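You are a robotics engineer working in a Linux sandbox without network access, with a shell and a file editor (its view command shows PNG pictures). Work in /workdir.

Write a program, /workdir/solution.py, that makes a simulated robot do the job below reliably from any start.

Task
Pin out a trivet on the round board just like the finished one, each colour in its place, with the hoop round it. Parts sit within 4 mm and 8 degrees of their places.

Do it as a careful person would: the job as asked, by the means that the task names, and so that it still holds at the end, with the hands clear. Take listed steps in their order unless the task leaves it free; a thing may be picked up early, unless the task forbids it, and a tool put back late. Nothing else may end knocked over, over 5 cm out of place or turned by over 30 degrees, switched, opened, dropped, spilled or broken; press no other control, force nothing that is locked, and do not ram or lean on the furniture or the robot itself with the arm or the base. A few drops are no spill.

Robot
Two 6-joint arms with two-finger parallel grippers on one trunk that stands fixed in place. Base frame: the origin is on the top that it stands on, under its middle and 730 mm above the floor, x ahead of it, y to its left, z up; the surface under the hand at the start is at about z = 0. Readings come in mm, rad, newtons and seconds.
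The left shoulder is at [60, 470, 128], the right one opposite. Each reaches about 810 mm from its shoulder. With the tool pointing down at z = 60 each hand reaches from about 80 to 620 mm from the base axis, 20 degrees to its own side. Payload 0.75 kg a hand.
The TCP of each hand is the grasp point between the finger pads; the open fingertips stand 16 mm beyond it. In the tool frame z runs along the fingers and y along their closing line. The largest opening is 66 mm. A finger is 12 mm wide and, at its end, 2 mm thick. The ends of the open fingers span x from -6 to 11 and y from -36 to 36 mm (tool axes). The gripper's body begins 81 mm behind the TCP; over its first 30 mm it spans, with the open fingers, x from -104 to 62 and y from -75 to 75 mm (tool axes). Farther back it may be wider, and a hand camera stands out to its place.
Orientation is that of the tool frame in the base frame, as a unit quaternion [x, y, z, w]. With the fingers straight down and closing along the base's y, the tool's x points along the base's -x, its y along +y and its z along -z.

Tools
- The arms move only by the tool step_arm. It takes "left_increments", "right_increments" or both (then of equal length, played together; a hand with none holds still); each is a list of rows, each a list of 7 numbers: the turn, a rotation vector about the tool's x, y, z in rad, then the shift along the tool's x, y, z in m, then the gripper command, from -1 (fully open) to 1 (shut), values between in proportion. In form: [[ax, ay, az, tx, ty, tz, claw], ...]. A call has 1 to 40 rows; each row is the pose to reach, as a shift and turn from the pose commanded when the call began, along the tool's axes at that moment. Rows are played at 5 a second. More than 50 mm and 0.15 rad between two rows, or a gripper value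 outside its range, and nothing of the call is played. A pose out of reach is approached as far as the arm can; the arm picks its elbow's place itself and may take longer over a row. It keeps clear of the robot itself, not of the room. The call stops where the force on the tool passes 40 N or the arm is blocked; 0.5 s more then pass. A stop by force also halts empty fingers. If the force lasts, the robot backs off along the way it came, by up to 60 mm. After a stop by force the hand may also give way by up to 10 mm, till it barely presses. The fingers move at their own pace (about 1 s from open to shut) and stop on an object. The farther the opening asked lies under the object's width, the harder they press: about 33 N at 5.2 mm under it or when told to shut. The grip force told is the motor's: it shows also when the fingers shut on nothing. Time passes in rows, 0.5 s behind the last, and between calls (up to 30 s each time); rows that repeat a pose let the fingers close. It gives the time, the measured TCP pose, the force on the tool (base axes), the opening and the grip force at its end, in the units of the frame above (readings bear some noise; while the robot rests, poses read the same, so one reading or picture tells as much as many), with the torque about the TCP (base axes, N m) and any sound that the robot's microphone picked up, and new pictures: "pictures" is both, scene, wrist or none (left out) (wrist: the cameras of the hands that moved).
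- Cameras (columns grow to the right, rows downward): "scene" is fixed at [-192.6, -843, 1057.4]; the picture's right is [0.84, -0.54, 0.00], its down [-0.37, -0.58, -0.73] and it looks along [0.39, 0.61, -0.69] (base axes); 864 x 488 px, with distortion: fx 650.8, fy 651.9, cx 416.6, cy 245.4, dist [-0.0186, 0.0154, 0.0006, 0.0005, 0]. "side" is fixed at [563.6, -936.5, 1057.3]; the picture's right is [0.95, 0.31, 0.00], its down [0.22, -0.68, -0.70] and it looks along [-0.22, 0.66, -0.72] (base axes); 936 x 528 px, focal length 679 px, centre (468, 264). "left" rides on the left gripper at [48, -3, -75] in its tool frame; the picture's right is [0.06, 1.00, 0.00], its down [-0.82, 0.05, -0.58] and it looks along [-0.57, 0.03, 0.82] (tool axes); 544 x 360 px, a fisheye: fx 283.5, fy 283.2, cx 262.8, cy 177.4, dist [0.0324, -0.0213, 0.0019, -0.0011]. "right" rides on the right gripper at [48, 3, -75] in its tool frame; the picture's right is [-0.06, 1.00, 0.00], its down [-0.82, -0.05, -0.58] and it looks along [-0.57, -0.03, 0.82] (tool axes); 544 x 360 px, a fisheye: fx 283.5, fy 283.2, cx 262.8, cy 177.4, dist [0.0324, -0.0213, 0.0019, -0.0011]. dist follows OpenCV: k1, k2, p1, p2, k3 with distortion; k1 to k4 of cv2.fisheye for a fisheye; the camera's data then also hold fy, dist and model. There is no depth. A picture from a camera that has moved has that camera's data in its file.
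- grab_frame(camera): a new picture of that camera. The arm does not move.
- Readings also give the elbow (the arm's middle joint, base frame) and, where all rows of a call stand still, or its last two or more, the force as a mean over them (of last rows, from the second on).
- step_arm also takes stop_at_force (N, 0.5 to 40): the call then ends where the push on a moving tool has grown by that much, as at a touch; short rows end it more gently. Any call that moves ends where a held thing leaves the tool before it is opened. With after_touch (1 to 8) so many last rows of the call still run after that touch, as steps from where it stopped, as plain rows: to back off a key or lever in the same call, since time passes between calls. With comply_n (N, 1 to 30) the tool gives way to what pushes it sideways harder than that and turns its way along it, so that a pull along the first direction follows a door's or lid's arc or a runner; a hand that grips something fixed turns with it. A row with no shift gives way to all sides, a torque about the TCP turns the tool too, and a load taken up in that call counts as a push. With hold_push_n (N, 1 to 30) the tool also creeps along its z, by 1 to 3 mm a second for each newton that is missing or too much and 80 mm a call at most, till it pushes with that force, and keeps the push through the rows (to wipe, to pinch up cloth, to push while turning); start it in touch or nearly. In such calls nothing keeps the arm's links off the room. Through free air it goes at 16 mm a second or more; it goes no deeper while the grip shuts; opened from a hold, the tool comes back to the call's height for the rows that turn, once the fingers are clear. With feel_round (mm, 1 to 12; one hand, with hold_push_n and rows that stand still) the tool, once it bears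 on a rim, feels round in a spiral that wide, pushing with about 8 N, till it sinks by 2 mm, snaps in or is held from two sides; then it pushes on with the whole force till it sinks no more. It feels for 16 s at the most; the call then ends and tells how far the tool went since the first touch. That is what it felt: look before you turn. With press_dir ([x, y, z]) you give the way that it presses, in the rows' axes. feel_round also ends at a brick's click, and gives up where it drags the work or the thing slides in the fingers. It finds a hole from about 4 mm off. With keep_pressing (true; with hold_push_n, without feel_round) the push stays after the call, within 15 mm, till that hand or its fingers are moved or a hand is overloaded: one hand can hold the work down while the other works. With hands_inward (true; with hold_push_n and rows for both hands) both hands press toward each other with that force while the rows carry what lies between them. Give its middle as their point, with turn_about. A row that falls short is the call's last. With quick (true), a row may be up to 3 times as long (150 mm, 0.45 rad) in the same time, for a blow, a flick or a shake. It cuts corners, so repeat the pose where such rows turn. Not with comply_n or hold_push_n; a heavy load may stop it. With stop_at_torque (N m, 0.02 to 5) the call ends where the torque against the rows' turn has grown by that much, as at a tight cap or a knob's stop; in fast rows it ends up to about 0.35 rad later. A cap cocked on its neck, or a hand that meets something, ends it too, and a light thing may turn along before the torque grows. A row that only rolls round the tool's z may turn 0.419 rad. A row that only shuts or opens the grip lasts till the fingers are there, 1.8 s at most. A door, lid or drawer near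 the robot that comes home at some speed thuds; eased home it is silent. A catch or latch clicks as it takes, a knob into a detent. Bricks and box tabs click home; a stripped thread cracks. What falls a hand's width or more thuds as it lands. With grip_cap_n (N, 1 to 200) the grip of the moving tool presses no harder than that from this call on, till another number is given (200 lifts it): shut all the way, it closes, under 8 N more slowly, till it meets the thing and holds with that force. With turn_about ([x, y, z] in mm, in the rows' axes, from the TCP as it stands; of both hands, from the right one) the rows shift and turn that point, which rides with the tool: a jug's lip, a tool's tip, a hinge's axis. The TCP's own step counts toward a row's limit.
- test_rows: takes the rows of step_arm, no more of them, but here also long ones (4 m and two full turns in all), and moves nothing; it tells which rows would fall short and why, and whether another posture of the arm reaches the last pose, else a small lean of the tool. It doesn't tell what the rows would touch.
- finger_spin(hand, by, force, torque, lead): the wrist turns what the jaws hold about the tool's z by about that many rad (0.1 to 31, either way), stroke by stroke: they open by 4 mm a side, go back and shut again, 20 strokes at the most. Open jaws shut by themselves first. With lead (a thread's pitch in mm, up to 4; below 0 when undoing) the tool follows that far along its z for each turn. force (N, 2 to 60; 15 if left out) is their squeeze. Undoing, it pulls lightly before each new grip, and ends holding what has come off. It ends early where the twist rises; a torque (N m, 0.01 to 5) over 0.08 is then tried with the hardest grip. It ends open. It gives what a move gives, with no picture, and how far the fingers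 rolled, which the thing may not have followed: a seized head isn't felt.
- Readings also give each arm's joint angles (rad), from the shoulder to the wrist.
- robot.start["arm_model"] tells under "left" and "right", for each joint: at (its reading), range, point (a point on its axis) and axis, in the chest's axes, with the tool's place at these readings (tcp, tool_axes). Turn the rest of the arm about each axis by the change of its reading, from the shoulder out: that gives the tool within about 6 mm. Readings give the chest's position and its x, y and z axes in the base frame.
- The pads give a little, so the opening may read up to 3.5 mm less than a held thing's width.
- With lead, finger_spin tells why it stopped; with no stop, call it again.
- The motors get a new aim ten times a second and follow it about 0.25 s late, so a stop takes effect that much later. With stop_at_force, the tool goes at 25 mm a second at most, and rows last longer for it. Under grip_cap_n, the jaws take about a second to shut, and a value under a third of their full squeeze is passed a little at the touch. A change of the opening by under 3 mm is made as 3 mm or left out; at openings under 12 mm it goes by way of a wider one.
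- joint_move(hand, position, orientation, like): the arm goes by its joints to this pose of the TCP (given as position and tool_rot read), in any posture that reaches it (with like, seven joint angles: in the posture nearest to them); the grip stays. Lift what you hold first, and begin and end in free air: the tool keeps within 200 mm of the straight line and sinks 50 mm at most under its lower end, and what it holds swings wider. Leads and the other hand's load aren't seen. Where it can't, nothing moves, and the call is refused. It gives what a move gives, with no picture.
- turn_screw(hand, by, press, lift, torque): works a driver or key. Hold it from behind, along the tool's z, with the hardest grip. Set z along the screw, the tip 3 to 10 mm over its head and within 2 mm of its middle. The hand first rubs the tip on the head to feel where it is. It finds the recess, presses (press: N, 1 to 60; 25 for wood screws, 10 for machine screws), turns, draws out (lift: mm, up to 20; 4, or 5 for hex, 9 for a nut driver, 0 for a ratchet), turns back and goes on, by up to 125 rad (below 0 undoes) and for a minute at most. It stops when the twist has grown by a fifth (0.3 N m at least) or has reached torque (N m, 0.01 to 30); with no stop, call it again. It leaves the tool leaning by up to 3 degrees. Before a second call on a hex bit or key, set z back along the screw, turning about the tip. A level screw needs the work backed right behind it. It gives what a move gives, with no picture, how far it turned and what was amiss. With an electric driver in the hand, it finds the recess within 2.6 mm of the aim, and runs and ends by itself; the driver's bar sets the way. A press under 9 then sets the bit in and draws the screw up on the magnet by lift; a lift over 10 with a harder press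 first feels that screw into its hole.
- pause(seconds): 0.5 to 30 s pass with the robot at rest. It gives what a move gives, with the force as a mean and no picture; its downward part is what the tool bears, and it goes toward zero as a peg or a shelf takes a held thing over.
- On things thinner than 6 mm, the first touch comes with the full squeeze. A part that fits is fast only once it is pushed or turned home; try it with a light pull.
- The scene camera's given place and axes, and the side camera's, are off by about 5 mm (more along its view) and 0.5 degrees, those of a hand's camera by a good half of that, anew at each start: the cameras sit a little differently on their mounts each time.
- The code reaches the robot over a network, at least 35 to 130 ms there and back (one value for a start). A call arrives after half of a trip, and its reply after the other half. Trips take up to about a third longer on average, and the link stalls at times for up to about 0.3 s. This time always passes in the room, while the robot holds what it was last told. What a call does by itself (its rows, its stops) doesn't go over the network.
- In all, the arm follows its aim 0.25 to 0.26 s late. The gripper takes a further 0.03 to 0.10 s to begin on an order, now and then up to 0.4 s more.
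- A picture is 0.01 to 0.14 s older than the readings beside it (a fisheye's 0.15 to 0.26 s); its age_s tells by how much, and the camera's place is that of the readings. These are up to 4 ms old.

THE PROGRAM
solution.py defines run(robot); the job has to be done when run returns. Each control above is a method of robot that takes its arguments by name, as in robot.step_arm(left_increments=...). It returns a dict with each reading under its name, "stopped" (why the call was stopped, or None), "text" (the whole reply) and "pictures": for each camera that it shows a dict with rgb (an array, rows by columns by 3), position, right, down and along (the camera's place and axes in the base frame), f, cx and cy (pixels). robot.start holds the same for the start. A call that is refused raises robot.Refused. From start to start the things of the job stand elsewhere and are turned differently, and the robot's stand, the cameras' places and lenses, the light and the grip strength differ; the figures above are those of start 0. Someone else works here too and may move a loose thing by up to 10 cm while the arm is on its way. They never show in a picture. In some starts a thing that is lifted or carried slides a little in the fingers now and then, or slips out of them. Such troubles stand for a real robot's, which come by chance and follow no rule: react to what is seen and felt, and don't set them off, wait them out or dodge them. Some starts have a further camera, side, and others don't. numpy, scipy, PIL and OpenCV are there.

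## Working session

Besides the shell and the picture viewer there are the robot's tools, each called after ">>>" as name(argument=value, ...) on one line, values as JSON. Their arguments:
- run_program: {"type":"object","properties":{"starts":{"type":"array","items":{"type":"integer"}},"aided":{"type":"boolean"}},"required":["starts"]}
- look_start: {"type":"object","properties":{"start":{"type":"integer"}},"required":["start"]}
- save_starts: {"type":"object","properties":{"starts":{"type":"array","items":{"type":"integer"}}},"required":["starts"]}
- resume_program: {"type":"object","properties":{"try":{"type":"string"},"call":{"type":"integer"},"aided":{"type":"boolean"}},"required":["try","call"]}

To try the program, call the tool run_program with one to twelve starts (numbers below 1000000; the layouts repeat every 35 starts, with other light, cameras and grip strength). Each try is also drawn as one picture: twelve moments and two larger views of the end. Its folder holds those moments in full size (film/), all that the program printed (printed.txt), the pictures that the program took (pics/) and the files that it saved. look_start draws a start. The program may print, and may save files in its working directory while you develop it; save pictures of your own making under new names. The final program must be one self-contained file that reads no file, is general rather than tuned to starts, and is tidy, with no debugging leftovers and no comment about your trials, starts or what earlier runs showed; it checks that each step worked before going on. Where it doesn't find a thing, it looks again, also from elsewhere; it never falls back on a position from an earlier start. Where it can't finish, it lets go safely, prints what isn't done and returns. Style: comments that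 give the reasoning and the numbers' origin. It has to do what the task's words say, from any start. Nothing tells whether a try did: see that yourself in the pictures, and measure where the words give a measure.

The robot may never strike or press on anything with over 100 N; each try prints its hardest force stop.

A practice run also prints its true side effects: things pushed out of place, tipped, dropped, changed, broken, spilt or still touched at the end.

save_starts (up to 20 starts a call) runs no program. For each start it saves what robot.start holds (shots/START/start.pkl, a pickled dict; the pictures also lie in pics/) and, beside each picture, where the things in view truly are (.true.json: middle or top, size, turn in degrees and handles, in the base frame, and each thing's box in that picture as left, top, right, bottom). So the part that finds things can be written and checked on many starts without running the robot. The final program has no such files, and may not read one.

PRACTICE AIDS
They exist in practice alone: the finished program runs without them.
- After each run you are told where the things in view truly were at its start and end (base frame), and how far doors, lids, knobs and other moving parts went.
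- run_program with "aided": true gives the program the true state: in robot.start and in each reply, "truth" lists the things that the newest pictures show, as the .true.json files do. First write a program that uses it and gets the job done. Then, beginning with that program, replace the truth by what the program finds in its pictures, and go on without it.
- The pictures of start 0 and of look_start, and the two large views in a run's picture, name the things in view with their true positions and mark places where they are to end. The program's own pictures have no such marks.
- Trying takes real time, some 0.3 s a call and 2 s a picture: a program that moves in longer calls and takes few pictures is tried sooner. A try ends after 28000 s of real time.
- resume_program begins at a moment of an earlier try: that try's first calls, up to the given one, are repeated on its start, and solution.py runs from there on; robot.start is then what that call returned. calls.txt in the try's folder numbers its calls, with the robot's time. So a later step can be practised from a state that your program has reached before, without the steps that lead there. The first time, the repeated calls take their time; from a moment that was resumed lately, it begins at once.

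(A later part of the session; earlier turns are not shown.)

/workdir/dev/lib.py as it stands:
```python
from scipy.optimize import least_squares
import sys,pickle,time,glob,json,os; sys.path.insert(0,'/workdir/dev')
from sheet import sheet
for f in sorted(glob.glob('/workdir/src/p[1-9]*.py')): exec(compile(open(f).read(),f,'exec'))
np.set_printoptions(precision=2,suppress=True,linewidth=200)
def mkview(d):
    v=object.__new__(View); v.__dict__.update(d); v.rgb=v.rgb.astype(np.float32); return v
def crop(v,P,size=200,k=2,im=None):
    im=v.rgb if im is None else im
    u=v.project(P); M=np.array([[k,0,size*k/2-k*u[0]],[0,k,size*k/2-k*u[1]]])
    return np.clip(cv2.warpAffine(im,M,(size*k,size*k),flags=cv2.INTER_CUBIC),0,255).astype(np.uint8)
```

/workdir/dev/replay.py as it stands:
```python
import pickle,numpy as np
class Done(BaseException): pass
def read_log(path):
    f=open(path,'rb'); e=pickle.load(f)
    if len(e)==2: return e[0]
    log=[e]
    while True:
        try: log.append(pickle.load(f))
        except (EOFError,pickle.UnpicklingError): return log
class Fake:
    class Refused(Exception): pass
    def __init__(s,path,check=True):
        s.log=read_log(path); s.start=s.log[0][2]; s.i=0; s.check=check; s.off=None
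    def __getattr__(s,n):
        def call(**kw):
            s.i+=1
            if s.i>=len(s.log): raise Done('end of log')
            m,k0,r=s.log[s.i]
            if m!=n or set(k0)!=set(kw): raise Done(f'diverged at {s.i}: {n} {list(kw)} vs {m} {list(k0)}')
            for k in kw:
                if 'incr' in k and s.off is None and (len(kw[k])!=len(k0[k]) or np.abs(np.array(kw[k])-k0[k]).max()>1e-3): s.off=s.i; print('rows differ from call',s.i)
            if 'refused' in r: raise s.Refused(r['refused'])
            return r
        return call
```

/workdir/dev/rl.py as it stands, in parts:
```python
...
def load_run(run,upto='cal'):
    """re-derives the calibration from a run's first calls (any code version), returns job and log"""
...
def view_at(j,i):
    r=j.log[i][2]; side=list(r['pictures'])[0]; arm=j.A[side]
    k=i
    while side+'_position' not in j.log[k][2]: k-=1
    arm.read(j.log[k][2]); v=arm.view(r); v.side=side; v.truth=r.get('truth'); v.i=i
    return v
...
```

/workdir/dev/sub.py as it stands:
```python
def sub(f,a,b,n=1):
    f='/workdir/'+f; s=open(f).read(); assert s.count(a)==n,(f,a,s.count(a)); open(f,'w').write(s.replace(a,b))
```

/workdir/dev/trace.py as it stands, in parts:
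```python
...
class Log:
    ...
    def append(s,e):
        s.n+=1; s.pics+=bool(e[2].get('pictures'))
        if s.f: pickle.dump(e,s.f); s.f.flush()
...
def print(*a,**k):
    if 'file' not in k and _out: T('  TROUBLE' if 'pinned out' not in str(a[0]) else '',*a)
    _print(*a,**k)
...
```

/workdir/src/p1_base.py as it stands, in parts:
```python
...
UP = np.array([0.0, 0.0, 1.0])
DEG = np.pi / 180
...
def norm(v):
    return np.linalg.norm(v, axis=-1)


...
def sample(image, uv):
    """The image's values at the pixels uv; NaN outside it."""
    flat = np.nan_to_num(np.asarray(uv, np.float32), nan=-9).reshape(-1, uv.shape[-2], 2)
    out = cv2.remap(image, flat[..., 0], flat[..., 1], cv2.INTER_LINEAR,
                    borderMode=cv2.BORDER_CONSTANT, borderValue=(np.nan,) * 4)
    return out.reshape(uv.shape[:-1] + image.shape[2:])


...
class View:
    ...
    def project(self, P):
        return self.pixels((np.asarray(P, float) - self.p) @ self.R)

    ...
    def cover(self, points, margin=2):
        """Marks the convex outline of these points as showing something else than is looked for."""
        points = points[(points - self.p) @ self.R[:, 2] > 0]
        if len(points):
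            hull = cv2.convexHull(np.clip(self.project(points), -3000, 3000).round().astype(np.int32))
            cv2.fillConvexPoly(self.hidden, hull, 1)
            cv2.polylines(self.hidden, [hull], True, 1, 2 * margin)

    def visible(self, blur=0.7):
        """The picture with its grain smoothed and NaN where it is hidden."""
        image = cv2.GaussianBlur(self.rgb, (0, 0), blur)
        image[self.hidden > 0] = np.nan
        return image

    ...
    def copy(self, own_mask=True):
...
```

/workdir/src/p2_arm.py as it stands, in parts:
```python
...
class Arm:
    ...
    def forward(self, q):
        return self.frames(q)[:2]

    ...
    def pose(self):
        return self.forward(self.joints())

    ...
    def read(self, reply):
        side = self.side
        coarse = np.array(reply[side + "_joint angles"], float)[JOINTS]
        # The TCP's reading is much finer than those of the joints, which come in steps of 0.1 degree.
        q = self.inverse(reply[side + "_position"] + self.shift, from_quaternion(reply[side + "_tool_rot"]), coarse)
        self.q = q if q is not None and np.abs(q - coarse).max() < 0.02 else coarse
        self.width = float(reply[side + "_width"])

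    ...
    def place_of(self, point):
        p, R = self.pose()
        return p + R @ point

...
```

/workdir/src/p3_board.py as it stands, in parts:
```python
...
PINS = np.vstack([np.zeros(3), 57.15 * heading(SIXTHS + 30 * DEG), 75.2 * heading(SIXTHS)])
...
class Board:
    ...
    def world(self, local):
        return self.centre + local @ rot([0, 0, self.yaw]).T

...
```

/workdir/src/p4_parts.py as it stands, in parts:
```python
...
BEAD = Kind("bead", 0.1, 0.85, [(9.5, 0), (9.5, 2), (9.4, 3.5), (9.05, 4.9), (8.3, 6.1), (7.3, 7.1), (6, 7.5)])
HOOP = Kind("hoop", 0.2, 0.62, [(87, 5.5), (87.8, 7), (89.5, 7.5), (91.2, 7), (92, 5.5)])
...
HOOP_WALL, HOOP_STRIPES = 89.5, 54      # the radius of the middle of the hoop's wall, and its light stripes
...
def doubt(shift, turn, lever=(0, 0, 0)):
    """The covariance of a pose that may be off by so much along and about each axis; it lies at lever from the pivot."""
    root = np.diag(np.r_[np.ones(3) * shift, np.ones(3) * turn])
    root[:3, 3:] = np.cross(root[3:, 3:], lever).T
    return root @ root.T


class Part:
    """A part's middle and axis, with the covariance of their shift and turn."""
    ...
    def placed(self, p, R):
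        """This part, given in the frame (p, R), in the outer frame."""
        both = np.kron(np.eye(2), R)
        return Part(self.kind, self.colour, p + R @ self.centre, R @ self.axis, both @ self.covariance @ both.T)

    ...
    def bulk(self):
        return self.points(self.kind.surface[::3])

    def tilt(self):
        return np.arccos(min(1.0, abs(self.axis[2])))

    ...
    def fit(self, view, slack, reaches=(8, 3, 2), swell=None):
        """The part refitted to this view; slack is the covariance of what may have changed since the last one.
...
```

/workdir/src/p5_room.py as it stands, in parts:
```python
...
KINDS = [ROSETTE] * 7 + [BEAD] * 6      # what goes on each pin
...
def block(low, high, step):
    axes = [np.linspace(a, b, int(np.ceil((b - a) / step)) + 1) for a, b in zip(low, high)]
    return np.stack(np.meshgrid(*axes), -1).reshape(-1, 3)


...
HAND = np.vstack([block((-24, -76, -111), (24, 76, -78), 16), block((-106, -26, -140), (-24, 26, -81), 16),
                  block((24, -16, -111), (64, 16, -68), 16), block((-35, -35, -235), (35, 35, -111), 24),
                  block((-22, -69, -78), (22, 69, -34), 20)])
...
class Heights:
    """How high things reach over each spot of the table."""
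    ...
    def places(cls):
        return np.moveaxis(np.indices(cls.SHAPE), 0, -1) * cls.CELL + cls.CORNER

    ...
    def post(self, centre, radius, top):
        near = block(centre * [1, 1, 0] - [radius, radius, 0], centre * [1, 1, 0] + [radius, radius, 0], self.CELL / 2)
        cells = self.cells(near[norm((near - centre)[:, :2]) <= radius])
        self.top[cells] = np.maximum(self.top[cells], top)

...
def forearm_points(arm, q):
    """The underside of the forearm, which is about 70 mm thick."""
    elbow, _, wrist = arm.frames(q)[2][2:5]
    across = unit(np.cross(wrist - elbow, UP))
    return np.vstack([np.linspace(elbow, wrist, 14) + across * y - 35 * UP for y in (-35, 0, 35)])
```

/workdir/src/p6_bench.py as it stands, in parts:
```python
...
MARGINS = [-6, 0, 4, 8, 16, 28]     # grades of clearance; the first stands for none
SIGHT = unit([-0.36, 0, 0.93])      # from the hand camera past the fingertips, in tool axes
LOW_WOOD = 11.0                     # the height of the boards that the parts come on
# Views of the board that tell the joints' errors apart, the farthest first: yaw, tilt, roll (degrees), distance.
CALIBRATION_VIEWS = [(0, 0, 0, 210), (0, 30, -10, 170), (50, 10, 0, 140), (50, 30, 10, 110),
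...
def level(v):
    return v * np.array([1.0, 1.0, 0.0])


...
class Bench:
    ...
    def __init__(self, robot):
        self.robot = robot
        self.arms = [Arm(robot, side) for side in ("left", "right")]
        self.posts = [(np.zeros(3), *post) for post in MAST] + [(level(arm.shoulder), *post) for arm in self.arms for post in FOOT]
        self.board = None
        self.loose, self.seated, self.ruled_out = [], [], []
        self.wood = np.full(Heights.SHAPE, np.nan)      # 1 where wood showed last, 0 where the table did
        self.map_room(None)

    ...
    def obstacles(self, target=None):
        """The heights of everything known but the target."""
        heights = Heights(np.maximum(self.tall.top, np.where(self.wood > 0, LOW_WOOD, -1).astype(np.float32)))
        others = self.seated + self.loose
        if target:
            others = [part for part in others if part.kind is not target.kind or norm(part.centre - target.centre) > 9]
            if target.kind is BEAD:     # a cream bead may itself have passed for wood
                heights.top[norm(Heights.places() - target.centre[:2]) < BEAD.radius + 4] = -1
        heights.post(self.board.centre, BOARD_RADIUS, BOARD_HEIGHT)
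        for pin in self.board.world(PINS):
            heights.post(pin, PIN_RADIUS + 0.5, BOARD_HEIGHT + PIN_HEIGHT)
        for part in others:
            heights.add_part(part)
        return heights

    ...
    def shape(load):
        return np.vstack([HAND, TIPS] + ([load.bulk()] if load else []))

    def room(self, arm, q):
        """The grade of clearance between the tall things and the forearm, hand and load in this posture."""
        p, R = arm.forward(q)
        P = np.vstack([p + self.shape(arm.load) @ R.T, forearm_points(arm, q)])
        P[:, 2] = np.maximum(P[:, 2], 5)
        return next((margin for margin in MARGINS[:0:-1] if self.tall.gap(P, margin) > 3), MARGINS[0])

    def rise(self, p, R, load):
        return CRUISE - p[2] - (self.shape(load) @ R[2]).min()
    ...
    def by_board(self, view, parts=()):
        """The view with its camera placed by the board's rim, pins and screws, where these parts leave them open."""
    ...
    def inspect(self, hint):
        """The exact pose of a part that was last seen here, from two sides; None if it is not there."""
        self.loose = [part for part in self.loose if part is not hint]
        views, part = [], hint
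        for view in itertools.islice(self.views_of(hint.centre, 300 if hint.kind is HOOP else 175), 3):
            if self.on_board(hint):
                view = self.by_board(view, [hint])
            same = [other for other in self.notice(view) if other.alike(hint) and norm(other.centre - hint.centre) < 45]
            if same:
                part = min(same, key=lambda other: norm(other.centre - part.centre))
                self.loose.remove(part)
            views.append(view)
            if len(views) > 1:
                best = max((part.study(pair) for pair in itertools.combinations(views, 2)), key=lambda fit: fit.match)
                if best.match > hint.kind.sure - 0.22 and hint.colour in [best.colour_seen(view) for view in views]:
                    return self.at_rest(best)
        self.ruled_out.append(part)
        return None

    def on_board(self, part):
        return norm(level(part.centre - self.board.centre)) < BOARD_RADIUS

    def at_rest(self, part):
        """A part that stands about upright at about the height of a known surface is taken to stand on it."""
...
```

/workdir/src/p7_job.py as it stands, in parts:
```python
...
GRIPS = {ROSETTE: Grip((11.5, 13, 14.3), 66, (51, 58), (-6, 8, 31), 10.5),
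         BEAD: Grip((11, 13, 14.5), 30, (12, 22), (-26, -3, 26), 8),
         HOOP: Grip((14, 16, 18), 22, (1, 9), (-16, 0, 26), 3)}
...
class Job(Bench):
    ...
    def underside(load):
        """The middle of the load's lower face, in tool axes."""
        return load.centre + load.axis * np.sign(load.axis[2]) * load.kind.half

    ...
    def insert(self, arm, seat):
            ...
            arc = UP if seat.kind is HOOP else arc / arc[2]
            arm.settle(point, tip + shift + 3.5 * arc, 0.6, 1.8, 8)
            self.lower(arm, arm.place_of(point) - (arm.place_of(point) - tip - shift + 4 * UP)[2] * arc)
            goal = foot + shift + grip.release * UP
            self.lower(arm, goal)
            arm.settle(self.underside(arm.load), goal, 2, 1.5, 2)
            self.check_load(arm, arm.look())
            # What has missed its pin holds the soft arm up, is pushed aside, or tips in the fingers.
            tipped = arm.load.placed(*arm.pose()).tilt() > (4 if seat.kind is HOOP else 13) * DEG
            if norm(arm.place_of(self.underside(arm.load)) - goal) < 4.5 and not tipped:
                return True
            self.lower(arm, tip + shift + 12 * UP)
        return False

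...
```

View /workdir/t.png

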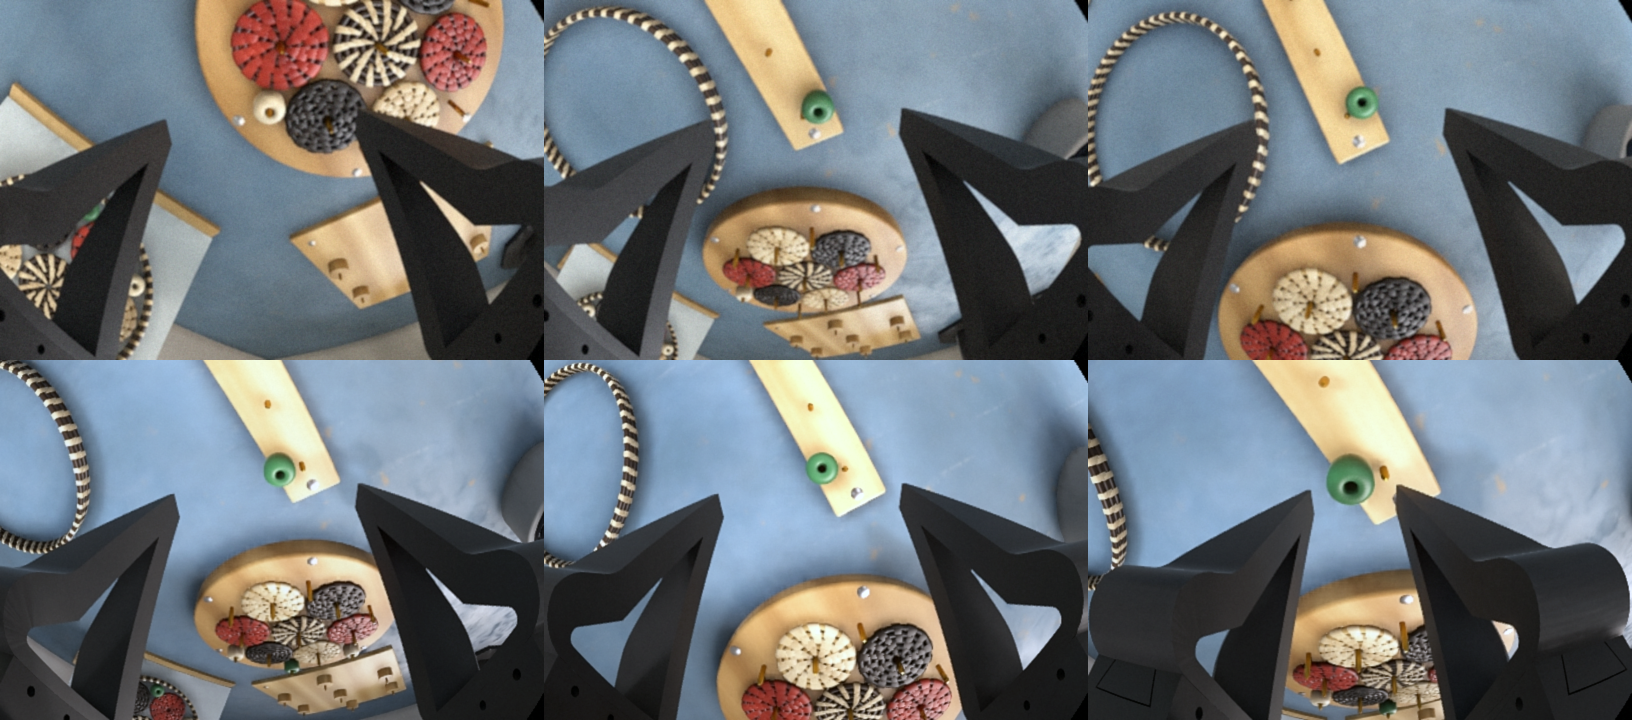

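View /workdir/pics/m11.png

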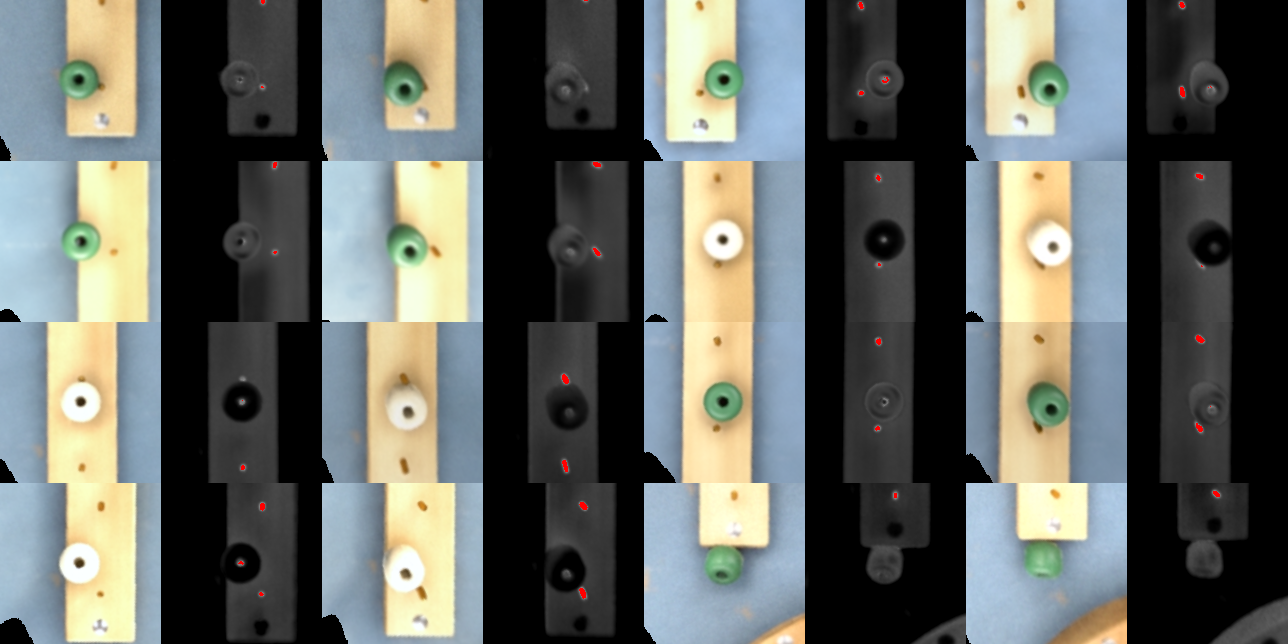

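```bash
cd /workdir && cat > /tmp/e.py <<'E'
exec(open('/workdir/dev/sub.py').read())
f='src/p6_bench.py'
sub(f,'''LOW_WOOD = 11.0                     # the height of the boards that the parts come on
''','''LOW_WOOD, LOW_PINS = 11.0, 21.0     # the height of the boards that the parts come on, and of the pins in the strip
''')
sub(f,'''        self.loose, self.seated, self.ruled_out = [], [], []
''','''        self.loose, self.seated, self.ruled_out, self.brass = [], [], [], []
''')
sub(f,'''        heights = Heights(np.maximum(self.tall.top, np.where(self.wood > 0, LOW_WOOD, -1).astype(np.float32)))
''','''        heights = Heights(np.maximum(self.tall.top, np.where(self.wood > 0, LOW_WOOD, -1).astype(np.float32)))
        for spot in self.brass:
            heights.post(spot, 1, LOW_PINS)
''')
sub(f,'''                    return self.at_rest(best)
''','''                    self.brass = [spot for view in views for spot in self.brass_beside(best, view)]
                    return self.at_rest(best)
''')
sub(f,'''    def on_board(self, part):
''','''    def brass_beside(self, part, view):
        """Spots round a low part where a pin shows: green exceeds blue by 0.38 of their sum there, on wood by 0.22."""
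        if part.kind is HOOP or self.on_board(part) or part.bulk()[:, 2].min() > LOW_WOOD + 4:
            return []
        view, reach = view.copy(), part.kind.radius + 22
        view.cover(part.bulk(), 1)
        spots = level(part.centre) + block((-reach, -reach, 0), (reach, reach, 0), 1) + UP * (LOW_WOOD + LOW_PINS) / 2
        _, green, blue = sample(view.visible(0.5), view.project(spots)).T
        return spots[(green - blue) / (green + blue + 20) > 0.29]

    def on_board(self, part):
''')
f='src/p7_job.py'
sub(f,"30, (12, 22),","30, (12, 19.5),")
sub(f,'''            tipped = arm.load.placed(*arm.pose()).tilt() > (4 if seat.kind is HOOP else 13) * DEG
            if norm(arm.place_of(self.underside(arm.load)) - goal) < 4.5 and not tipped:
''','''            off, tilt = arm.place_of(self.underside(arm.load)) - goal, arm.load.placed(*arm.pose()).tilt()
            if norm(level(off)) < 4 and off[2] < 5 and tilt < (4 if seat.kind is HOOP else 25) * DEG:
''')
E
python /tmp/e.py; cat dev/m9.py; grep -n "insert\|load\|STOP\|DONE" runs/013_start379/trace.txt | awk '$2>140 && $2<175' | cut -c1-220
```

```text
exec(open('dev/rl.py').read())
from replay import read_log
out=[]
for run in sorted(glob.glob('runs/01[23]_*')):
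    f=Fake(run+'/log.pkl'); j=Job(f); A={a.side:a for a in j.arms}
    for i,(n,kw,r) in enumerate(f.log):
        if n!='step_arm' or 'refused' in r: continue
        side=[k for k in kw if 'incr' in k][0].split('_')[0]; a=A[side]; a.read(r)
        bad=any('reach' in k for k in r)
        p,R,pts,ax=a.frames(a.q); P=p+HAND@R.T
        rad=norm(level(P-a.shoulder)); low=P[:,2]<200
        u=unit(pts[2]-pts[1]); t=np.clip((P-pts[1])@u,0,norm(pts[2]-pts[1])); dup=norm(P-pts[1]-t[:,None]*u)
        cam=p+R@[48,0,-75]
        if bad or (low.any() and rad[low].min()<112): out.append((rad[low].min(),f"{'BAD' if bad else 'ok '} {run[-8:]} {i} q{a.q} rad {rad[low].min():.0f} at z {P[low][rad[low].argmin(),2]:.0f} sh {norm(P-a.shoulder).min():.0f} upper {dup.min():.0f} cam r{norm(level(cam-a.shoulder)):.0f} z{cam[2]:.0f}"))
seen=set()
for r,s in sorted(out):
    k=(s[:12],round(r/3))
    if k not in seen or 'BAD' in s: print(s)
    seen.add(k)
119: 141    388    load [ 3.7 -0.3 11.5] [ 5.4 -1.3] m0.66 sw0.3 w54.9 same at [277.1 -17.5  50.4] t2 [true cream [280.0, -16.0, 50.0] t2]
121: 143    390    load [ 3.7 -0.3 11.5] [ 5.4 -1.3] m0.66 sw0.3 w54.9 same at [276.5 -17.3  44. ] t1 [true cream [279.0, -15.0, 43.0] t2]
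125: 149    398    load [ 4.8 -0.2  9.3] [20.9 -0.2] m0.73 sw0.3 w54.3 new at [276.7 -18.4  31.6] t15 [true cream [280.0, -17.0, 31.0] t15]
126: 151    403    load [ 4.8 -0.2  9.3] [20.9 -0.2] m0.73 sw0.3 w54.3 same at [276.5 -19.1  53.6] t2 [true cream [280.0, -17.0, 53.0] t2]
128: 153    405    load [ 4.8 -0.2  9.3] [20.9 -0.2] m0.73 sw0.3 w54.3 same at [277.6 -20.6  45.4] t1 [true cream [281.0, -19.0, 44.0] t1]
132: 157    410    load [ 4.8 -0.2  9.3] [20.9 -0.2] m0.73 sw0.3 w54.3 same at [277.2 -18.6  32.5] t0 [true cream [280.0, -17.0, 31.0] t2]
133: 157    410   insert True
135: 160    417 DONE cream rosette [true cream [280.0, -17.0, 21.0] t0]
143: 167    436    load [ 2.6 -0.1 12. ] [7.3 0.1] m0.86 sw0.0 w54.9 new at [310.  298.5  25.2] t1 [true red [311.0, 300.0, 25.0] t0]
144: 169    443    load [ 2.6 -0.1 12. ] [7.3 0.1] m0.86 sw0.0 w54.9 same at [327.7  11.3  53.2] t2 [true red [330.0, 13.0, 53.0] t3]
146: 171    445    load [ 2.6 -0.1 12. ] [7.3 0.1] m0.86 sw0.0 w54.9 same at [324.3   9.8  42. ] t1 [true red [327.0, 12.0, 41.0] t2]
```

```bash
cd /workdir && time python dev/m9.py | cut -c1-170 | head -70
```

```text
ok  start223 272 q[ 0.69 -0.5   2.71 -0.01  0.96  0.03] rad 80 at z 111 sh 81 upper 81 cam r97 z117
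ok  start223 276 q[ 0.69 -0.4   2.69 -0.01  0.96  0.03] rad 87 at z 107 sh 89 upper 89 cam r104 z112
ok  start114 140 q[ 0.85 -0.61  2.71  0.01  0.87  0.02] rad 88 at z 158 sh 92 upper 92 cam r110 z125
BAD start223 266 q[ 0.43 -0.45  2.52  0.1   1.23 -1.87] rad 90 at z 174 sh 91 upper 91 cam r182 z151
ok  start453 302 q[ 0.03 -0.52  2.58  0.47  1.17 -1.87] rad 90 at z 186 sh 95 upper 95 cam r166 z143
ok  start340 148 q[ 0.89 -0.6   2.71 -0.06  0.85  0.01] rad 91 at z 156 sh 94 upper 94 cam r113 z123
BAD start415 283 q[ 0.56 -0.38  2.48  0.16  1.31 -2.18] rad 91 at z 135 sh 92 upper 92 cam r194 z145
BAD start223 261 q[ 0.44 -0.42  2.51  0.1   1.25 -1.5 ] rad 92 at z 128 sh 92 upper 92 cam r168 z153
BAD start150 346 q[ 0.58 -0.4   2.5   0.16  1.27 -1.6 ] rad 92 at z 128 sh 92 upper 92 cam r169 z149
BAD start415 288 q[ 0.54 -0.38  2.48  0.17  1.32 -2.16] rad 92 at z 137 sh 92 upper 92 cam r194 z146
ok  start340 147 q[ 0.87 -0.59  2.7  -0.05  0.85  0.01] rad 92 at z 156 sh 96 upper 96 cam r114 z124
BAD start150 351 q[ 0.63 -0.43  2.51  0.13  1.26 -1.84] rad 92 at z 132 sh 92 upper 92 cam r180 z149
BAD start415 278 q[ 0.54 -0.37  2.48  0.17  1.32 -2.25] rad 93 at z 135 sh 93 upper 93 cam r197 z144
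BAD start150 336 q[ 0.6  -0.42  2.51  0.15  1.25 -1.85] rad 93 at z 128 sh 93 upper 93 cam r180 z147
BAD start150 356 q[ 0.62 -0.42  2.51  0.13  1.25 -1.82] rad 93 at z 128 sh 93 upper 93 cam r179 z148
BAD start415 273 q[ 0.54 -0.37  2.47  0.18  1.34 -2.28] rad 93 at z 137 sh 94 upper 94 cam r198 z146
BAD start150 341 q[ 0.61 -0.42  2.51  0.13  1.25 -1.82] rad 94 at z 129 sh 94 upper 94 cam r179 z148
ok  start150 258 q[ 0.88 -0.53  2.51  0.1   1.18 -1.86] rad 94 at z 178 sh 101 upper 101 cam r187 z169
BAD _start23 274 q[ 0.36 -0.32  2.45  0.12  1.34 -1.46] rad 95 at z 137 sh 95 upper 95 cam r171 z151
ok  start114 144 q[ 0.86 -0.53  2.7   0.    0.86  0.03] rad 95 at z 154 sh 97 upper 97 cam r115 z120
ok  start223 273 q[ 0.68 -0.27  2.65 -0.01  0.96  0.02] rad 95 at z 99 sh 99 upper 99 cam r112 z103
ok  _start41 371 q[ 1.13 -0.51  2.72  0.02  0.77 -0.11] rad 96 at z 142 sh 97 upper 97 cam r118 z108
ok  start340 154 q[ 0.88 -0.52  2.69 -0.05  0.85  0.  ] rad 97 at z 153 sh 99 upper 99 cam r117 z119
ok  _start23 273 q[ 0.05 -0.38  2.48  0.29  1.31 -2.3 ] rad 98 at z 134 sh 98 upper 98 cam r198 z144
ok  start114 238 q[ 1.65 -0.5   2.49  0.03  1.19 -1.91] rad 99 at z 180 sh 105 upper 105 cam r199 z172
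ok  _start78 305 q[ 0.34 -0.46  2.69 -0.01  0.83  0.1 ] rad 100 at z 146 sh 101 upper 101 cam r120 z111
ok  _start23 280 q[ 0.65 -0.38  2.62  0.01  1.01  0.03] rad 101 at z 118 sh 101 upper 101 cam r117 z124
ok  _start41 375 q[ 1.14 -0.44  2.71  0.02  0.77 -0.1 ] rad 101 at z 136 sh 102 upper 102 cam r122 z102
ok  start187 295 q[ 0.24 -0.49  2.71  0.06  0.76 -0.05] rad 101 at z 142 sh 102 upper 102 cam r123 z109
ok  start340 306 q[ 2.2  -0.5   2.72 -0.02  0.73 -0.04] rad 102 at z 139 sh 102 upper 102 cam r125 z107
ok  _start78 306 q[ 0.34 -0.45  2.69 -0.01  0.82  0.1 ] rad 102 at z 144 sh 103 upper 103 cam r122 z109
ok  start150 350 q[ 0.46 -0.32  2.44  0.19  1.31 -2.63] rad 104 at z 197 sh 117 upper 110 cam r221 z140
ok  start415 277 q[ 0.47 -0.32  2.44  0.2   1.35 -2.66] rad 104 at z 198 sh 112 upper 106 cam r216 z140
ok  start265 320 q[ 0.38 -0.61  2.56  0.04  1.08 -0.01] rad 104 at z 189 sh 113 upper 113 cam r123 z169
ok  _start23 285 q[ 0.65 -0.32  2.61  0.01  1.01  0.03] rad 104 at z 114 sh 105 upper 105 cam r121 z119
ok  start187 294 q[ 0.24 -0.47  2.7   0.06  0.76 -0.05] rad 105 at z 142 sh 106 upper 106 cam r126 z109
ok  start114 142 q[ 0.85 -0.41  2.67  0.01  0.86  0.01] rad 106 at z 146 sh 106 upper 106 cam r122 z110
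ok  start223 270 q[ 0.27 -0.3   2.43  0.18  1.31 -2.62] rad 106 at z 196 sh 120 upper 112 cam r224 z139
ok  start340 146 q[ 1.48 -0.4   2.47 -0.35  1.26  2.22] rad 106 at z 177 sh 111 upper 111 cam r203 z149
ok  _start23 355 q[ 0.32 -0.44  2.67  0.    0.82 -0.02] rad 107 at z 146 sh 108 upper 108 cam r125 z111
ok  start340 149 q[ 0.89 -0.41  2.66 -0.05  0.85  0.01] rad 107 at z 147 sh 107 upper 107 cam r124 z112
ok  2_start4 136 q[ 0.67 -0.63  2.55  0.02  1.07 -0.02] rad 107 at z 191 sh 116 upper 116 cam r126 z172
ok  start223 265 q[ 0.26 -0.3   2.43  0.18  1.31 -2.62] rad 107 at z 197 sh 120 upper 112 cam r224 z139
ok  start114 141 q[ 0.84 -0.42  2.66  0.01  0.86  0.01] rad 107 at z 148 sh 107 upper 107 cam r124 z112
ok  start187 299 q[ 0.25 -0.42  2.69  0.06  0.76 -0.04] rad 108 at z 138 sh 108 upper 108 cam r127 z103
ok  start453 303 q[ 0.67 -0.44  2.68  0.1   0.79 -0.08] rad 108 at z 143 sh 109 upper 109 cam r128 z109
ok  _start78 304 q[ 0.96 -0.36  2.5  -0.31  1.19  2.34] rad 108 at z 159 sh 111 upper 111 cam r209 z136
ok  start265 159 q[ 0.62 -0.6   2.5   0.03  1.17 -0.06] rad 109 at z 190 sh 120 upper 120 cam r125 z184
ok  start150 259 q[ 1.14 -0.36  2.62  0.02  0.95  0.04] rad 109 at z 113 sh 110 upper 110 cam r126 z119
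ok  _start78 144 q[ 0.7  -0.58  2.51 -0.1   1.14 -0.07] rad 110 at z 199 sh 120 upper 120 cam r130 z180
ok  start379 133 q[ 0.61 -0.58  2.53 -0.01  1.1   0.01] rad 110 at z 192 sh 118 upper 118 cam r128 z172
ok  start340 150 q[ 0.88 -0.39  2.65 -0.05  0.85  0.01] rad 110 at z 145 sh 111 upper 111 cam r127 z110
ok  _start23 281 q[ 0.65 -0.21  2.58  0.01  1.01  0.04] rad 111 at z 106 sh 113 upper 113 cam r128 z109
ok  start265 305 q[ 1.33 -0.41  2.65  0.03  0.84 -0.01] rad 111 at z 148 sh 112 upper 112 cam r129 z113
ok  _start41 141 q[ 0.62 -0.58  2.53  0.05  1.09  0.01] rad 111 at z 191 sh 119 upper 119 cam r129 z171
ok  start150 257 q[ 1.12 -0.45  2.44  0.    1.32 -0.01] rad 112 at z 182 sh 124 upper 121 cam r129 z186
ok  start415 225 q[ 1.34 -0.46  2.72 -0.13  0.61  0.47] rad 112 at z 128 sh 112 upper 112 cam r142 z98
real	0m5.621s
user	0m4.635s
sys	0m0.963s
```

```bash
cd /workdir && cat > /tmp/e.py <<'E'
exec(open('/workdir/dev/sub.py').read())
f='src/p6_bench.py'
sub(f,'''        heights = Heights(np.maximum(self.tall.top, np.where(self.wood > 0, LOW_WOOD, -1).astype(np.float32)))
        for spot in self.brass:
            heights.post(spot, 1, LOW_PINS)
        others = self.seated + self.loose
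        if target:
            others = [part for part in others if part.kind is not target.kind or norm(part.centre - target.centre) > 9]
            if target.kind is BEAD:     # a cream bead may itself have passed for wood
                heights.top[norm(Heights.places() - target.centre[:2]) < BEAD.radius + 4] = -1
''','''        others, wood = self.seated + self.loose, self.wood > 0
        if target:
            others = [part for part in others if part.kind is not target.kind or norm(part.centre - target.centre) > 9]
            # A cream or striped part may itself have passed for wood; seen aslant, the hoop's wall spreads by 16 mm.
            off = norm(Heights.places() - target.centre[:2])
            wood &= np.abs(off - HOOP_WALL) > 16 if target.kind is HOOP else off > target.kind.radius + 4
        heights = Heights(np.maximum(self.tall.top, np.where(wood, LOW_WOOD, -1).astype(np.float32)))
        for spot in self.brass:
            heights.post(spot, 1, LOW_PINS)
''')
sub(f,'''        p, R = arm.forward(q)
        P = np.vstack([p + self.shape(arm.load) @ R.T, forearm_points(arm, q)])
''','''        p, R = arm.forward(q)
        # The robot stops a hand that comes within 96 mm of its shoulder; only the camera may come closer.
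        if norm(p + HAND[HAND[:, 0] < 25] @ R.T - arm.shoulder).min() < 101:
            return MARGINS[0]
        P = np.vstack([p + self.shape(arm.load) @ R.T, forearm_points(arm, q)])
''')
E
python /tmp/e.py; grep -h "striped hoop" runs/01[23]_*/trace.txt | grep -i "show\|inspect.*true.*26" | cut -c1-150; for r in 187 301 114; do echo == $r; sed -n '/FILL striped hoop/,$p' runs/013_start$r/trace.txt | grep -v "notice\|shows\|shift" | cut -c1-190; done
```

```text
 332    828    shows striped hoop [-0.7 -0.7  1.1] t0 m0.51 s0.83 striped [true striped [279.0, 39.0, 26.0] t0]
 333    830    shows striped hoop [-0.7 -0.7  2.1] t1 m0.52 s0.81 striped [true striped [279.0, 39.0, 26.0] t0]
 338    890    shows striped hoop [-0.8 -0.5  0.9] t1 m0.52 s0.86 striped [true striped [329.0, 39.0, 26.0] t0]
 339    892    shows striped hoop [-0.8 -0.6  1.9] t1 m0.52 s0.84 striped [true striped [329.0, 39.0, 26.0] t0]
 392   1169    shows striped hoop [-0.3 -0.7  1.5] t1 m0.54 s0.83 striped [true striped [280.0, 39.0, 26.0] t0]
 393   1170    shows striped hoop [-0.4 -0.7  1.5] t1 m0.56 s0.81 striped [true striped [280.0, 39.0, 26.0] t0]
 343    834   TROUBLE Trying again for the striped hoop: the striped hoop does not show in the fingers.
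 370    902    NOSHOW striped hoop [-1.1 -0.3  1.4] t2 m0.50 s0.85 striped [true striped [279.0, 40.0, 26.0] t0]
 373    917   inspect [272.5  40.9  25.5] -> striped hoop [272.4  40.1  26.6] t0 m0.51 [true striped [279.0, 40.0, 26.0] t0]
 374    921    shows striped hoop [-0.5 -0.9  1.6] t1 m0.54 s0.81 striped [true striped [279.0, 40.0, 26.0] t0]
 359    894   inspect [ 291.9 -220.8    9.2] -> striped hoop [ 292.6 -223.7    9.4] t0 m0.81 [true striped [291.0, -226.0, 8.0] t0]
 375    926    NOSHOW striped hoop [-1.2  1.7  1.6] t3 m0.49 s0.88 striped [true striped [229.0, 41.0, 26.0] t0]
 378    942   inspect [228.3  42.8  25.5] -> striped hoop [229.7  44.4  30.6] t0 m0.47 [true striped [229.0, 41.0, 26.0] t0]
 408   1020    shows striped hoop [-0.4  1.   1. ] t1 m0.52 s0.88 striped [true striped [229.0, 41.0, 26.0] t0]
 409   1021    shows striped hoop [-0.5  1.   1.1] t0 m0.50 s0.86 striped [true striped [229.0, 41.0, 26.0] t0]
 417   1156    shows striped hoop [ 0.  -0.4  2.5] t1 m0.50 s0.87 striped [true striped [280.0, 39.0, 26.0] t0]
 418   1157    shows striped hoop [ 0.1 -0.4  2.8] t1 m0.50 s0.83 striped [true striped [280.0, 39.0, 26.0] t0]
 342    875    NOSHOW striped hoop [-0.2  0.2  1.4] t2 m0.55 s0.92 striped [true striped [280.0, 40.0, 26.0] t0]
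 345    891   inspect [281.7  37.1  25.5] -> striped hoop [281.8  35.3  27. ] t0 m0.50 [true striped [280.0, 40.0, 26.0] t0]
 346    894    shows striped hoop [ 0.2 -0.4  0.8] t0 m0.59 s0.83 striped [true striped [280.0, 40.0, 26.0] t0]
 328    848    shows striped hoop [0.9 0.8 1.2] t2 m0.50 s0.90 striped [true striped [281.0, 40.0, 26.0] t0]
 329    850    shows striped hoop [0.9 0.8 1.1] t1 m0.49 s0.88 striped [true striped [281.0, 40.0, 26.0] t0]
 358    890    shows striped hoop [-1.1  0.3  1.6] t1 m0.52 s0.84 striped [true striped [279.0, 40.0, 26.0] t0]
 359    892    shows striped hoop [-1.   0.2  1.6] t1 m0.54 s0.82 striped [true striped [279.0, 40.0, 26.0] t0]
 371    940    shows striped hoop [-0.1  0.8  1.2] t1 m0.54 s0.87 striped [true striped [280.0, 41.0, 26.0] t0]
 372    942    shows striped hoop [-0.1  0.8  1.8] t1 m0.54 s0.87 striped [true striped [280.0, 41.0, 26.0] t0]
 367    917    shows striped hoop [-1.2 -0.7  1.7] t1 m0.52 s0.87 striped [true striped [229.0, 39.0, 26.0] t0]
 368    919    shows striped hoop [-1.1 -0.8  2. ] t1 m0.55 s0.84 striped [true striped [229.0, 39.0, 26.0] t0]
 378    952    shows striped hoop [-0.9 -1.   1.4] t2 m0.55 s0.86 striped [true striped [279.0, 39.0, 26.0] t0]
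 379    953    shows striped hoop [-0.9 -1.   1.5] t1 m0.53 s0.84 striped [true striped [279.0, 39.0, 26.0] t0]
 412   1066   inspect [ 444.6 -265.7    8.5] -> striped hoop [ 444.5 -265.5    7.7] t0 m0.76 [true striped [447.0, -265.0, 8.0] t0]
 433   1104    NOSHOW striped hoop [-0.1  1.8  0.6] t3 m0.52 s0.87 striped [true striped [280.0, 41.0, 26.0] t0]
 436   1120   inspect [276.7  40.2  25.5] -> striped hoop [278.2  40.6  26.4] t0 m0.47 [true striped [280.0, 41.0, 26.0] t0]
 437   1123    shows striped hoop [0.4 1.3 0.2] t1 m0.50 s0.80 striped [true striped [280.0, 41.0, 26.0] t0]
 366    973    shows striped hoop [-1.2 -0.2  0.7] t0 m0.57 s0.85 striped [true striped [279.0, 39.0, 26.0] t0]
 367    974    shows striped hoop [-1.2 -0.2  1.4] t1 m0.59 s0.82 striped [true striped [279.0, 39.0, 26.0] t0]
 325    836   inspect [ 541.9 -261.     6.5] -> striped hoop [ 542.4 -260.8    7.3] t0 m0.85 [true striped [539.0, -267.0, 8.0] t0]
 340    867    shows striped hoop [-0.8 -0.3  1.9] t1 m0.53 s0.85 striped [true striped [329.0, 39.0, 26.0] t0]
 341    868    shows striped hoop [-0.6 -0.4  1.8] t1 m0.56 s0.84 striped [true striped [329.0, 39.0, 26.0] t0]
 347    853    shows striped hoop [ 0.2 -0.1  1.4] t2 m0.56 s0.82 striped [true striped [280.0, 40.0, 26.0] t0]
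 348    854    shows striped hoop [ 0.3 -0.2  1. ] t1 m0.57 s0.80 striped [true striped [280.0, 40.0, 26.0] t0]
== 187
 311    796 FILL striped hoop [281.5  36.   25.5]
 313    805   inspect [ 409.6 -259.1    5.2] -> striped hoop [ 407.4 -257.5    7. ] t0 m0.81 [true striped [408.0, -251.0, 8.0] t0]
 313    805   grasp right hold [ 3.  89.5 14. ] tilt 0 turn -7 direct
 315    812    settle True 1 [ 1.3 -0.4 -1.4]
 317    816    settle True 1 [ 1.   0.4 -0.7]
 318    818    load [ 0.2 88.9 11.7] [-1.2 -0.6] m0.69 sw-0.4 w4.4 new at [ 411.8 -254.7    3.7] t1 [true striped [413.0, -251.0, 8.0] t0]
 319    820   insert False
 320    825    load [ 0.3 88.9 11.3] [-0.2 -0.5] m0.71 sw-0.5 w4.4 new at [ 539.  -423.    31.5] t1 [true striped [540.0, -419.0, 36.0] t2]
 324    831    settle False 3 [ 0.8  2.1 -1.7]
 324    831   SETDOWN [ 540.8 -417.9    7.3]
 328    843   inspect [ 540.8 -417.9    7.5] -> striped hoop [ 539.6 -419.     6.1] t0 m0.86 [true striped [542.0, -414.0, 8.0] t0]
 328    843   grasp right hold [  3.  -89.5  14. ] tilt 0 turn 6 direct
 329    850    settle True 0 [ 0.7  0.2 -0.4]
 331    853    settle True 1 [ 0.6 -0.4  0.4]
 332    855    load [  4.6 -89.7  14.9] [0.2 0.3] m0.76 sw-0.5 w4.8 new at [ 539.  -419.3    5.7] t0 [true striped [541.0, -415.0, 8.0] t0]
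 334    865    load [  4.6 -89.7  14.9] [0.2 0.3] m0.76 sw-0.5 w4.8 same at [280.9  35.8  58.4] t0 [true striped [279.0, 39.0, 57.0] t0]
 336    866    load [  4.6 -89.7  14.9] [0.2 0.3] m0.76 sw-0.5 w4.8 same at [281.   36.9  50.6] t0 [true striped [279.0, 40.0, 49.0] t0]
 336    866    settle True 0 [-0.4  0.3  1.4]
 338    868    settle True 0 [ 0.2  0.5 -0. ]
 339    868    load [  4.6 -89.8  15.9] [-0.9 -0.2] m0.71 sw-0.4 w4.8 new at [281.7  37.1  27.9] t1 [true striped [280.0, 40.0, 28.0] t0]
 339    868   insert True
 342    875    NOSHOW striped hoop [-0.2  0.2  1.4] t2 m0.55 s0.92 striped [true striped [280.0, 40.0, 26.0] t0]
 345    891   inspect [281.7  37.1  25.5] -> striped hoop [281.8  35.3  27. ] t0 m0.50 [true striped [280.0, 40.0, 26.0] t0]
 345    891 DONE striped hoop [true striped [280.0, 40.0, 26.0] t0]
 347    901  The trivet is pinned out, with the hoop round it.
 347    901 END real 886s cpu 63s pictures 156
== 301
 333    847 FILL striped hoop [274.2  37.   25.5]
 335    855    ARRIVE OFF [-1.3 -0.  -3.8]
 335    855   inspect [ 390.  -296.7    8.5] -> striped hoop [ 389.4 -296.6    8.3] t0 m0.85 [true striped [397.0, -293.0, 8.0] t0]
 335    855   grasp right hold [ 3.  89.5 14. ] tilt 0 turn -13 direct
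 337    860    settle True 1 [ 1.4 -0.2 -0.8]
 339    863    settle True 1 [ 0.5  0.8 -0.2]
 340    866    load [ 0.7 89.1 13. ] [-1.  -0.2] m0.65 sw-0.1 w4.4 new at [ 393.6 -295.6    7. ] t1 [true striped [400.0, -292.0, 8.0] t0]
 342    876    ARRIVE OFF [-1.   0.  -5.1]
 342    876    load [ 1.3 89.2 11.1] [ 1.2 -0.3] m0.74 sw-0.4 w4.4 new at [273.   36.7  56.2] t3 [true striped [279.0, 39.0, 55.0] t2]
 342    876   insert False
 343    881    load [ 1.3 89.2 11.1] [ 1.2 -0.3] m0.74 sw-0.4 w4.4 same at [ 80.5 159.5  27.7] t1 [true striped [86.0, 162.0, 27.0] t2]
 346    885    settle True 2 [ 0.1 -2.   0.2]
 346    885   SETDOWN [ 80.1 158.    9.2]
 352    908   inspect [ 80.1 158.    7.5] -> striped hoop [ 80.2 158.3   8.4] t0 m0.85 [true striped [85.0, 161.0, 8.0] t0]
 352    908   grasp left hold [  3.  -89.5  14. ] tilt 0 turn 18 direct
 353    912    settle True 0 [ 0.5 -1.4  0.9]
 356    916    settle True 2 [ 0.1 -0.7 -0.5]
 357    919    load [  1.9 -89.7  14. ] [ 0.5 -0. ] m0.75 sw-0.0 w4.4 new at [ 79.4 157.8   9.1] t0 [true striped [86.0, 160.0, 8.0] t0]
 359    926    load [  0.7 -89.6  15.9] [-0.7 -0.1] m0.64 sw-0.3 w4.4 new at [275.   37.5  55.8] t1 [true striped [281.0, 41.0, 57.0] t0]
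 361    927    load [  0.7 -89.6  15.9] [-0.7 -0.1] m0.64 sw-0.3 w4.4 same at [273.3  38.3  50. ] t1 [true striped [280.0, 41.0, 51.0] t0]
 365    931    settle True 4 [-0.1  0.2  0.6]
 367    933    settle True 0 [-0.1  0.   0.3]
 368    933    load [  0.7 -89.6  15.9] [-0.7 -0.1] m0.64 sw-0.3 w4.4 same at [273.2  37.5  27.9] t1 [true striped [280.0, 41.0, 29.0] t0]
 368    933   insert True
 371    940 DONE striped hoop [true striped [280.0, 41.0, 26.0] t0]
 372    942    NOSHOW cream bead [-0.5 -0.6  0.8] t1 m0.65 s0.46 cream [true cream [242.0, -25.0, 26.0] t0]
 375    962  The trivet is pinned out, with the hoop round it.
 375    962 END real 936s cpu 63s pictures 160
== 114
 357    886 FILL striped hoop [229.9  42.5  25.5]
 359    894   inspect [ 291.9 -220.8    9.2] -> striped hoop [ 292.6 -223.7    9.4] t0 m0.81 [true striped [291.0, -226.0, 8.0] t0]
 359    894   grasp right hold [ 3.  89.5 14. ] tilt 0 turn -42 direct
 360    899    settle True 0 [-0.8  0.8  0.8]
 362    902    settle True 1 [ 0.2 -0.6 -0.6]
 363    904    load [ 3.9 89.5 13. ] [-0.2 -0.5] m0.64 sw-0.0 w4.5 new at [ 291.9 -223.8    9.3] t1 [true striped [289.0, -226.0, 8.0] t0]
 365    913    load [ 4.5 89.6 12.3] [ 0.4 -0.2] m0.75 sw-0.4 w4.5 new at [228.8  41.4  58.1] t1 [true striped [229.0, 38.0, 57.0] t1]
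 367    914    load [ 5.  89.7 11.1] [0.8 0.2] m0.70 sw-0.5 w4.5 new at [230.4  43.6  54.2] t1 [true striped [231.0, 41.0, 52.0] t1]
 369    917    settle True 2 [-0.2 -0.   1.6]
 371    919    settle True 0 [-0.8  0.9 -0.5]
 372    919    load [ 6.1 90.   9.7] [1.8 0.7] m0.58 sw-0.5 w4.5 new at [228.3  42.8  29.7] t3 [true striped [229.0, 41.0, 27.0] t1]
 372    919   insert True
 375    926    NOSHOW striped hoop [-1.2  1.7  1.6] t3 m0.49 s0.88 striped [true striped [229.0, 41.0, 26.0] t0]
 378    942   inspect [228.3  42.8  25.5] -> striped hoop [229.7  44.4  30.6] t0 m0.47 [true striped [229.0, 41.0, 26.0] t0]
 378    942   grasp left hold [  3.  -89.5  14. ] tilt -0 turn 14 direct
 380    949    settle True 1 [ 0.3 -1.1  0.3]
 382    952    settle True 1 [ 0.9  0.6 -0.2]
 383    954    load [  3.9 -89.6  17.3] [-1.  -1.3] m0.58 sw-0.9 w4.8 new at [229.   46.4  26.8] t2 [true striped [230.0, 43.0, 26.0] t0]
 385    959    load [  3.8 -89.1  26.1] [-12.7  -8.6] m0.60 sw-0.9 w4.8 new at [230.6  43.6  49.9] t14 [true striped [230.0, 41.0, 54.0] t3]
 385    959   insert False
 386    968    load [  1.5 -88.7  30.3] [-11.1  -7.2] m0.73 sw-0.9 w4.8 new at [481.7 260.9  27.5] t1 [true striped [482.0, 257.0, 38.0] t14]
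 388    972    settle True 1 [-1.   0.5 -0.9]
 388    972   SETDOWN [479.  260.5  11.2]
 392    984   inspect [479.  260.5   7.5] -> striped hoop [477.  259.5   7.4] t0 m0.86 [true striped [478.0, 255.0, 8.0] t0]
 392    984   grasp left hold [  3.  -89.5  14. ] tilt 0 turn 11 direct
 394    991    settle True 1 [ 0.1 -1.2  1.1]
 396    994    settle True 1 [-0.   0.2 -0.1]
 397    996    load [  5.  -89.2  14.8] [-0.4 -0.3] m0.58 sw-0.4 w4.5 new at [475.5 261.    5.7] t1 [true striped [476.0, 256.0, 8.0] t0]
 400   1009    load [  5.  -89.2  14.8] [-0.4 -0.3] m0.58 sw-0.4 w4.5 same at [229.6  42.   57. ] t0 [true striped [230.0, 39.0, 58.0] t1]
 402   1010    load [  5.  -89.2  14.8] [-0.4 -0.3] m0.58 sw-0.4 w4.5 same at [229.3  43.1  49. ] t0 [true striped [230.0, 41.0, 50.0] t1]
 402   1010    settle True 0 [-0.3 -0.2  0.7]
 404   1012    settle True 0 [-0.3  0.1 -1.4]
 405   1012    load [  5.1 -89.3  15.6] [-1.8 -1. ] m0.58 sw-0.4 w4.5 new at [229.2  43.4  25.8] t2 [true striped [229.0, 41.0, 28.0] t1]
 405   1012   insert True
 408   1020 DONE striped hoop [true striped [229.0, 41.0, 26.0] t0]
 409   1021    NOSHOW green bead [-0.7 -0.4  0.2] t3 m0.44 s1.00 green [true green [267.0, -26.0, 26.0] t0]
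 412   1043  The trivet is pinned out, with the hoop round it.
 412   1043 END real 1029s cpu 75s pictures 170
```

```bash
cd /workdir && cat > dev/m13.py <<'E'
exec(open('dev/rl.py').read())
import re
E=[]
for run in sorted(glob.glob('runs/01[23]_*')):
    run=run[5:]; j=load_run(run)
    seats=[Part(k,None,p+k.half*UP) for k,p in zip(KINDS,j.board.world(PINS))]; hoop=Part(HOOP,'striped',j.board.centre+7.5*UP); j.seated=seats
    for l in open(f'runs/{run}/trace.txt'):
        m=re.match(r' *(\d+) .*(shows|NOSHOW) striped hoop.*true striped \[([^]]*)\]',l)
        if m:
            v=j.by_board(view_at(j,int(m[1]))); row=[]
            for mode in range(3):
                w=v.copy()
                if mode:
                    for s in seats: w.cover(s.bulk(),mode*2-1)
                p=hoop.fit(w,doubt([1,1,1.5],.07),(5,3,2)); row+=[p.centre[2]-25.5,p.tilt()/DEG,p.match,p.seen]
            E.append(row)
E=np.array(E); print(np.percentile(E,[0,10,50,90,100],axis=0))
E
time python dev/m13.py
```

```text
[[0.17 0.16 0.49 0.8  1.46 0.01 0.23 0.56 1.71 0.3  0.59 0.47]
 [0.84 0.5  0.5  0.81 1.73 0.58 0.6  0.56 2.11 0.49 0.61 0.49]
 [1.41 1.05 0.53 0.84 2.52 1.33 0.65 0.6  3.18 1.17 0.67 0.51]
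 [1.92 2.06 0.57 0.88 3.23 2.14 0.69 0.62 4.84 2.58 0.71 0.54]
 [2.78 3.15 0.59 0.92 4.38 3.93 0.72 0.63 5.6  3.76 0.74 0.55]]
real	0m29.800s
user	0m29.263s
sys	0m0.538s
```

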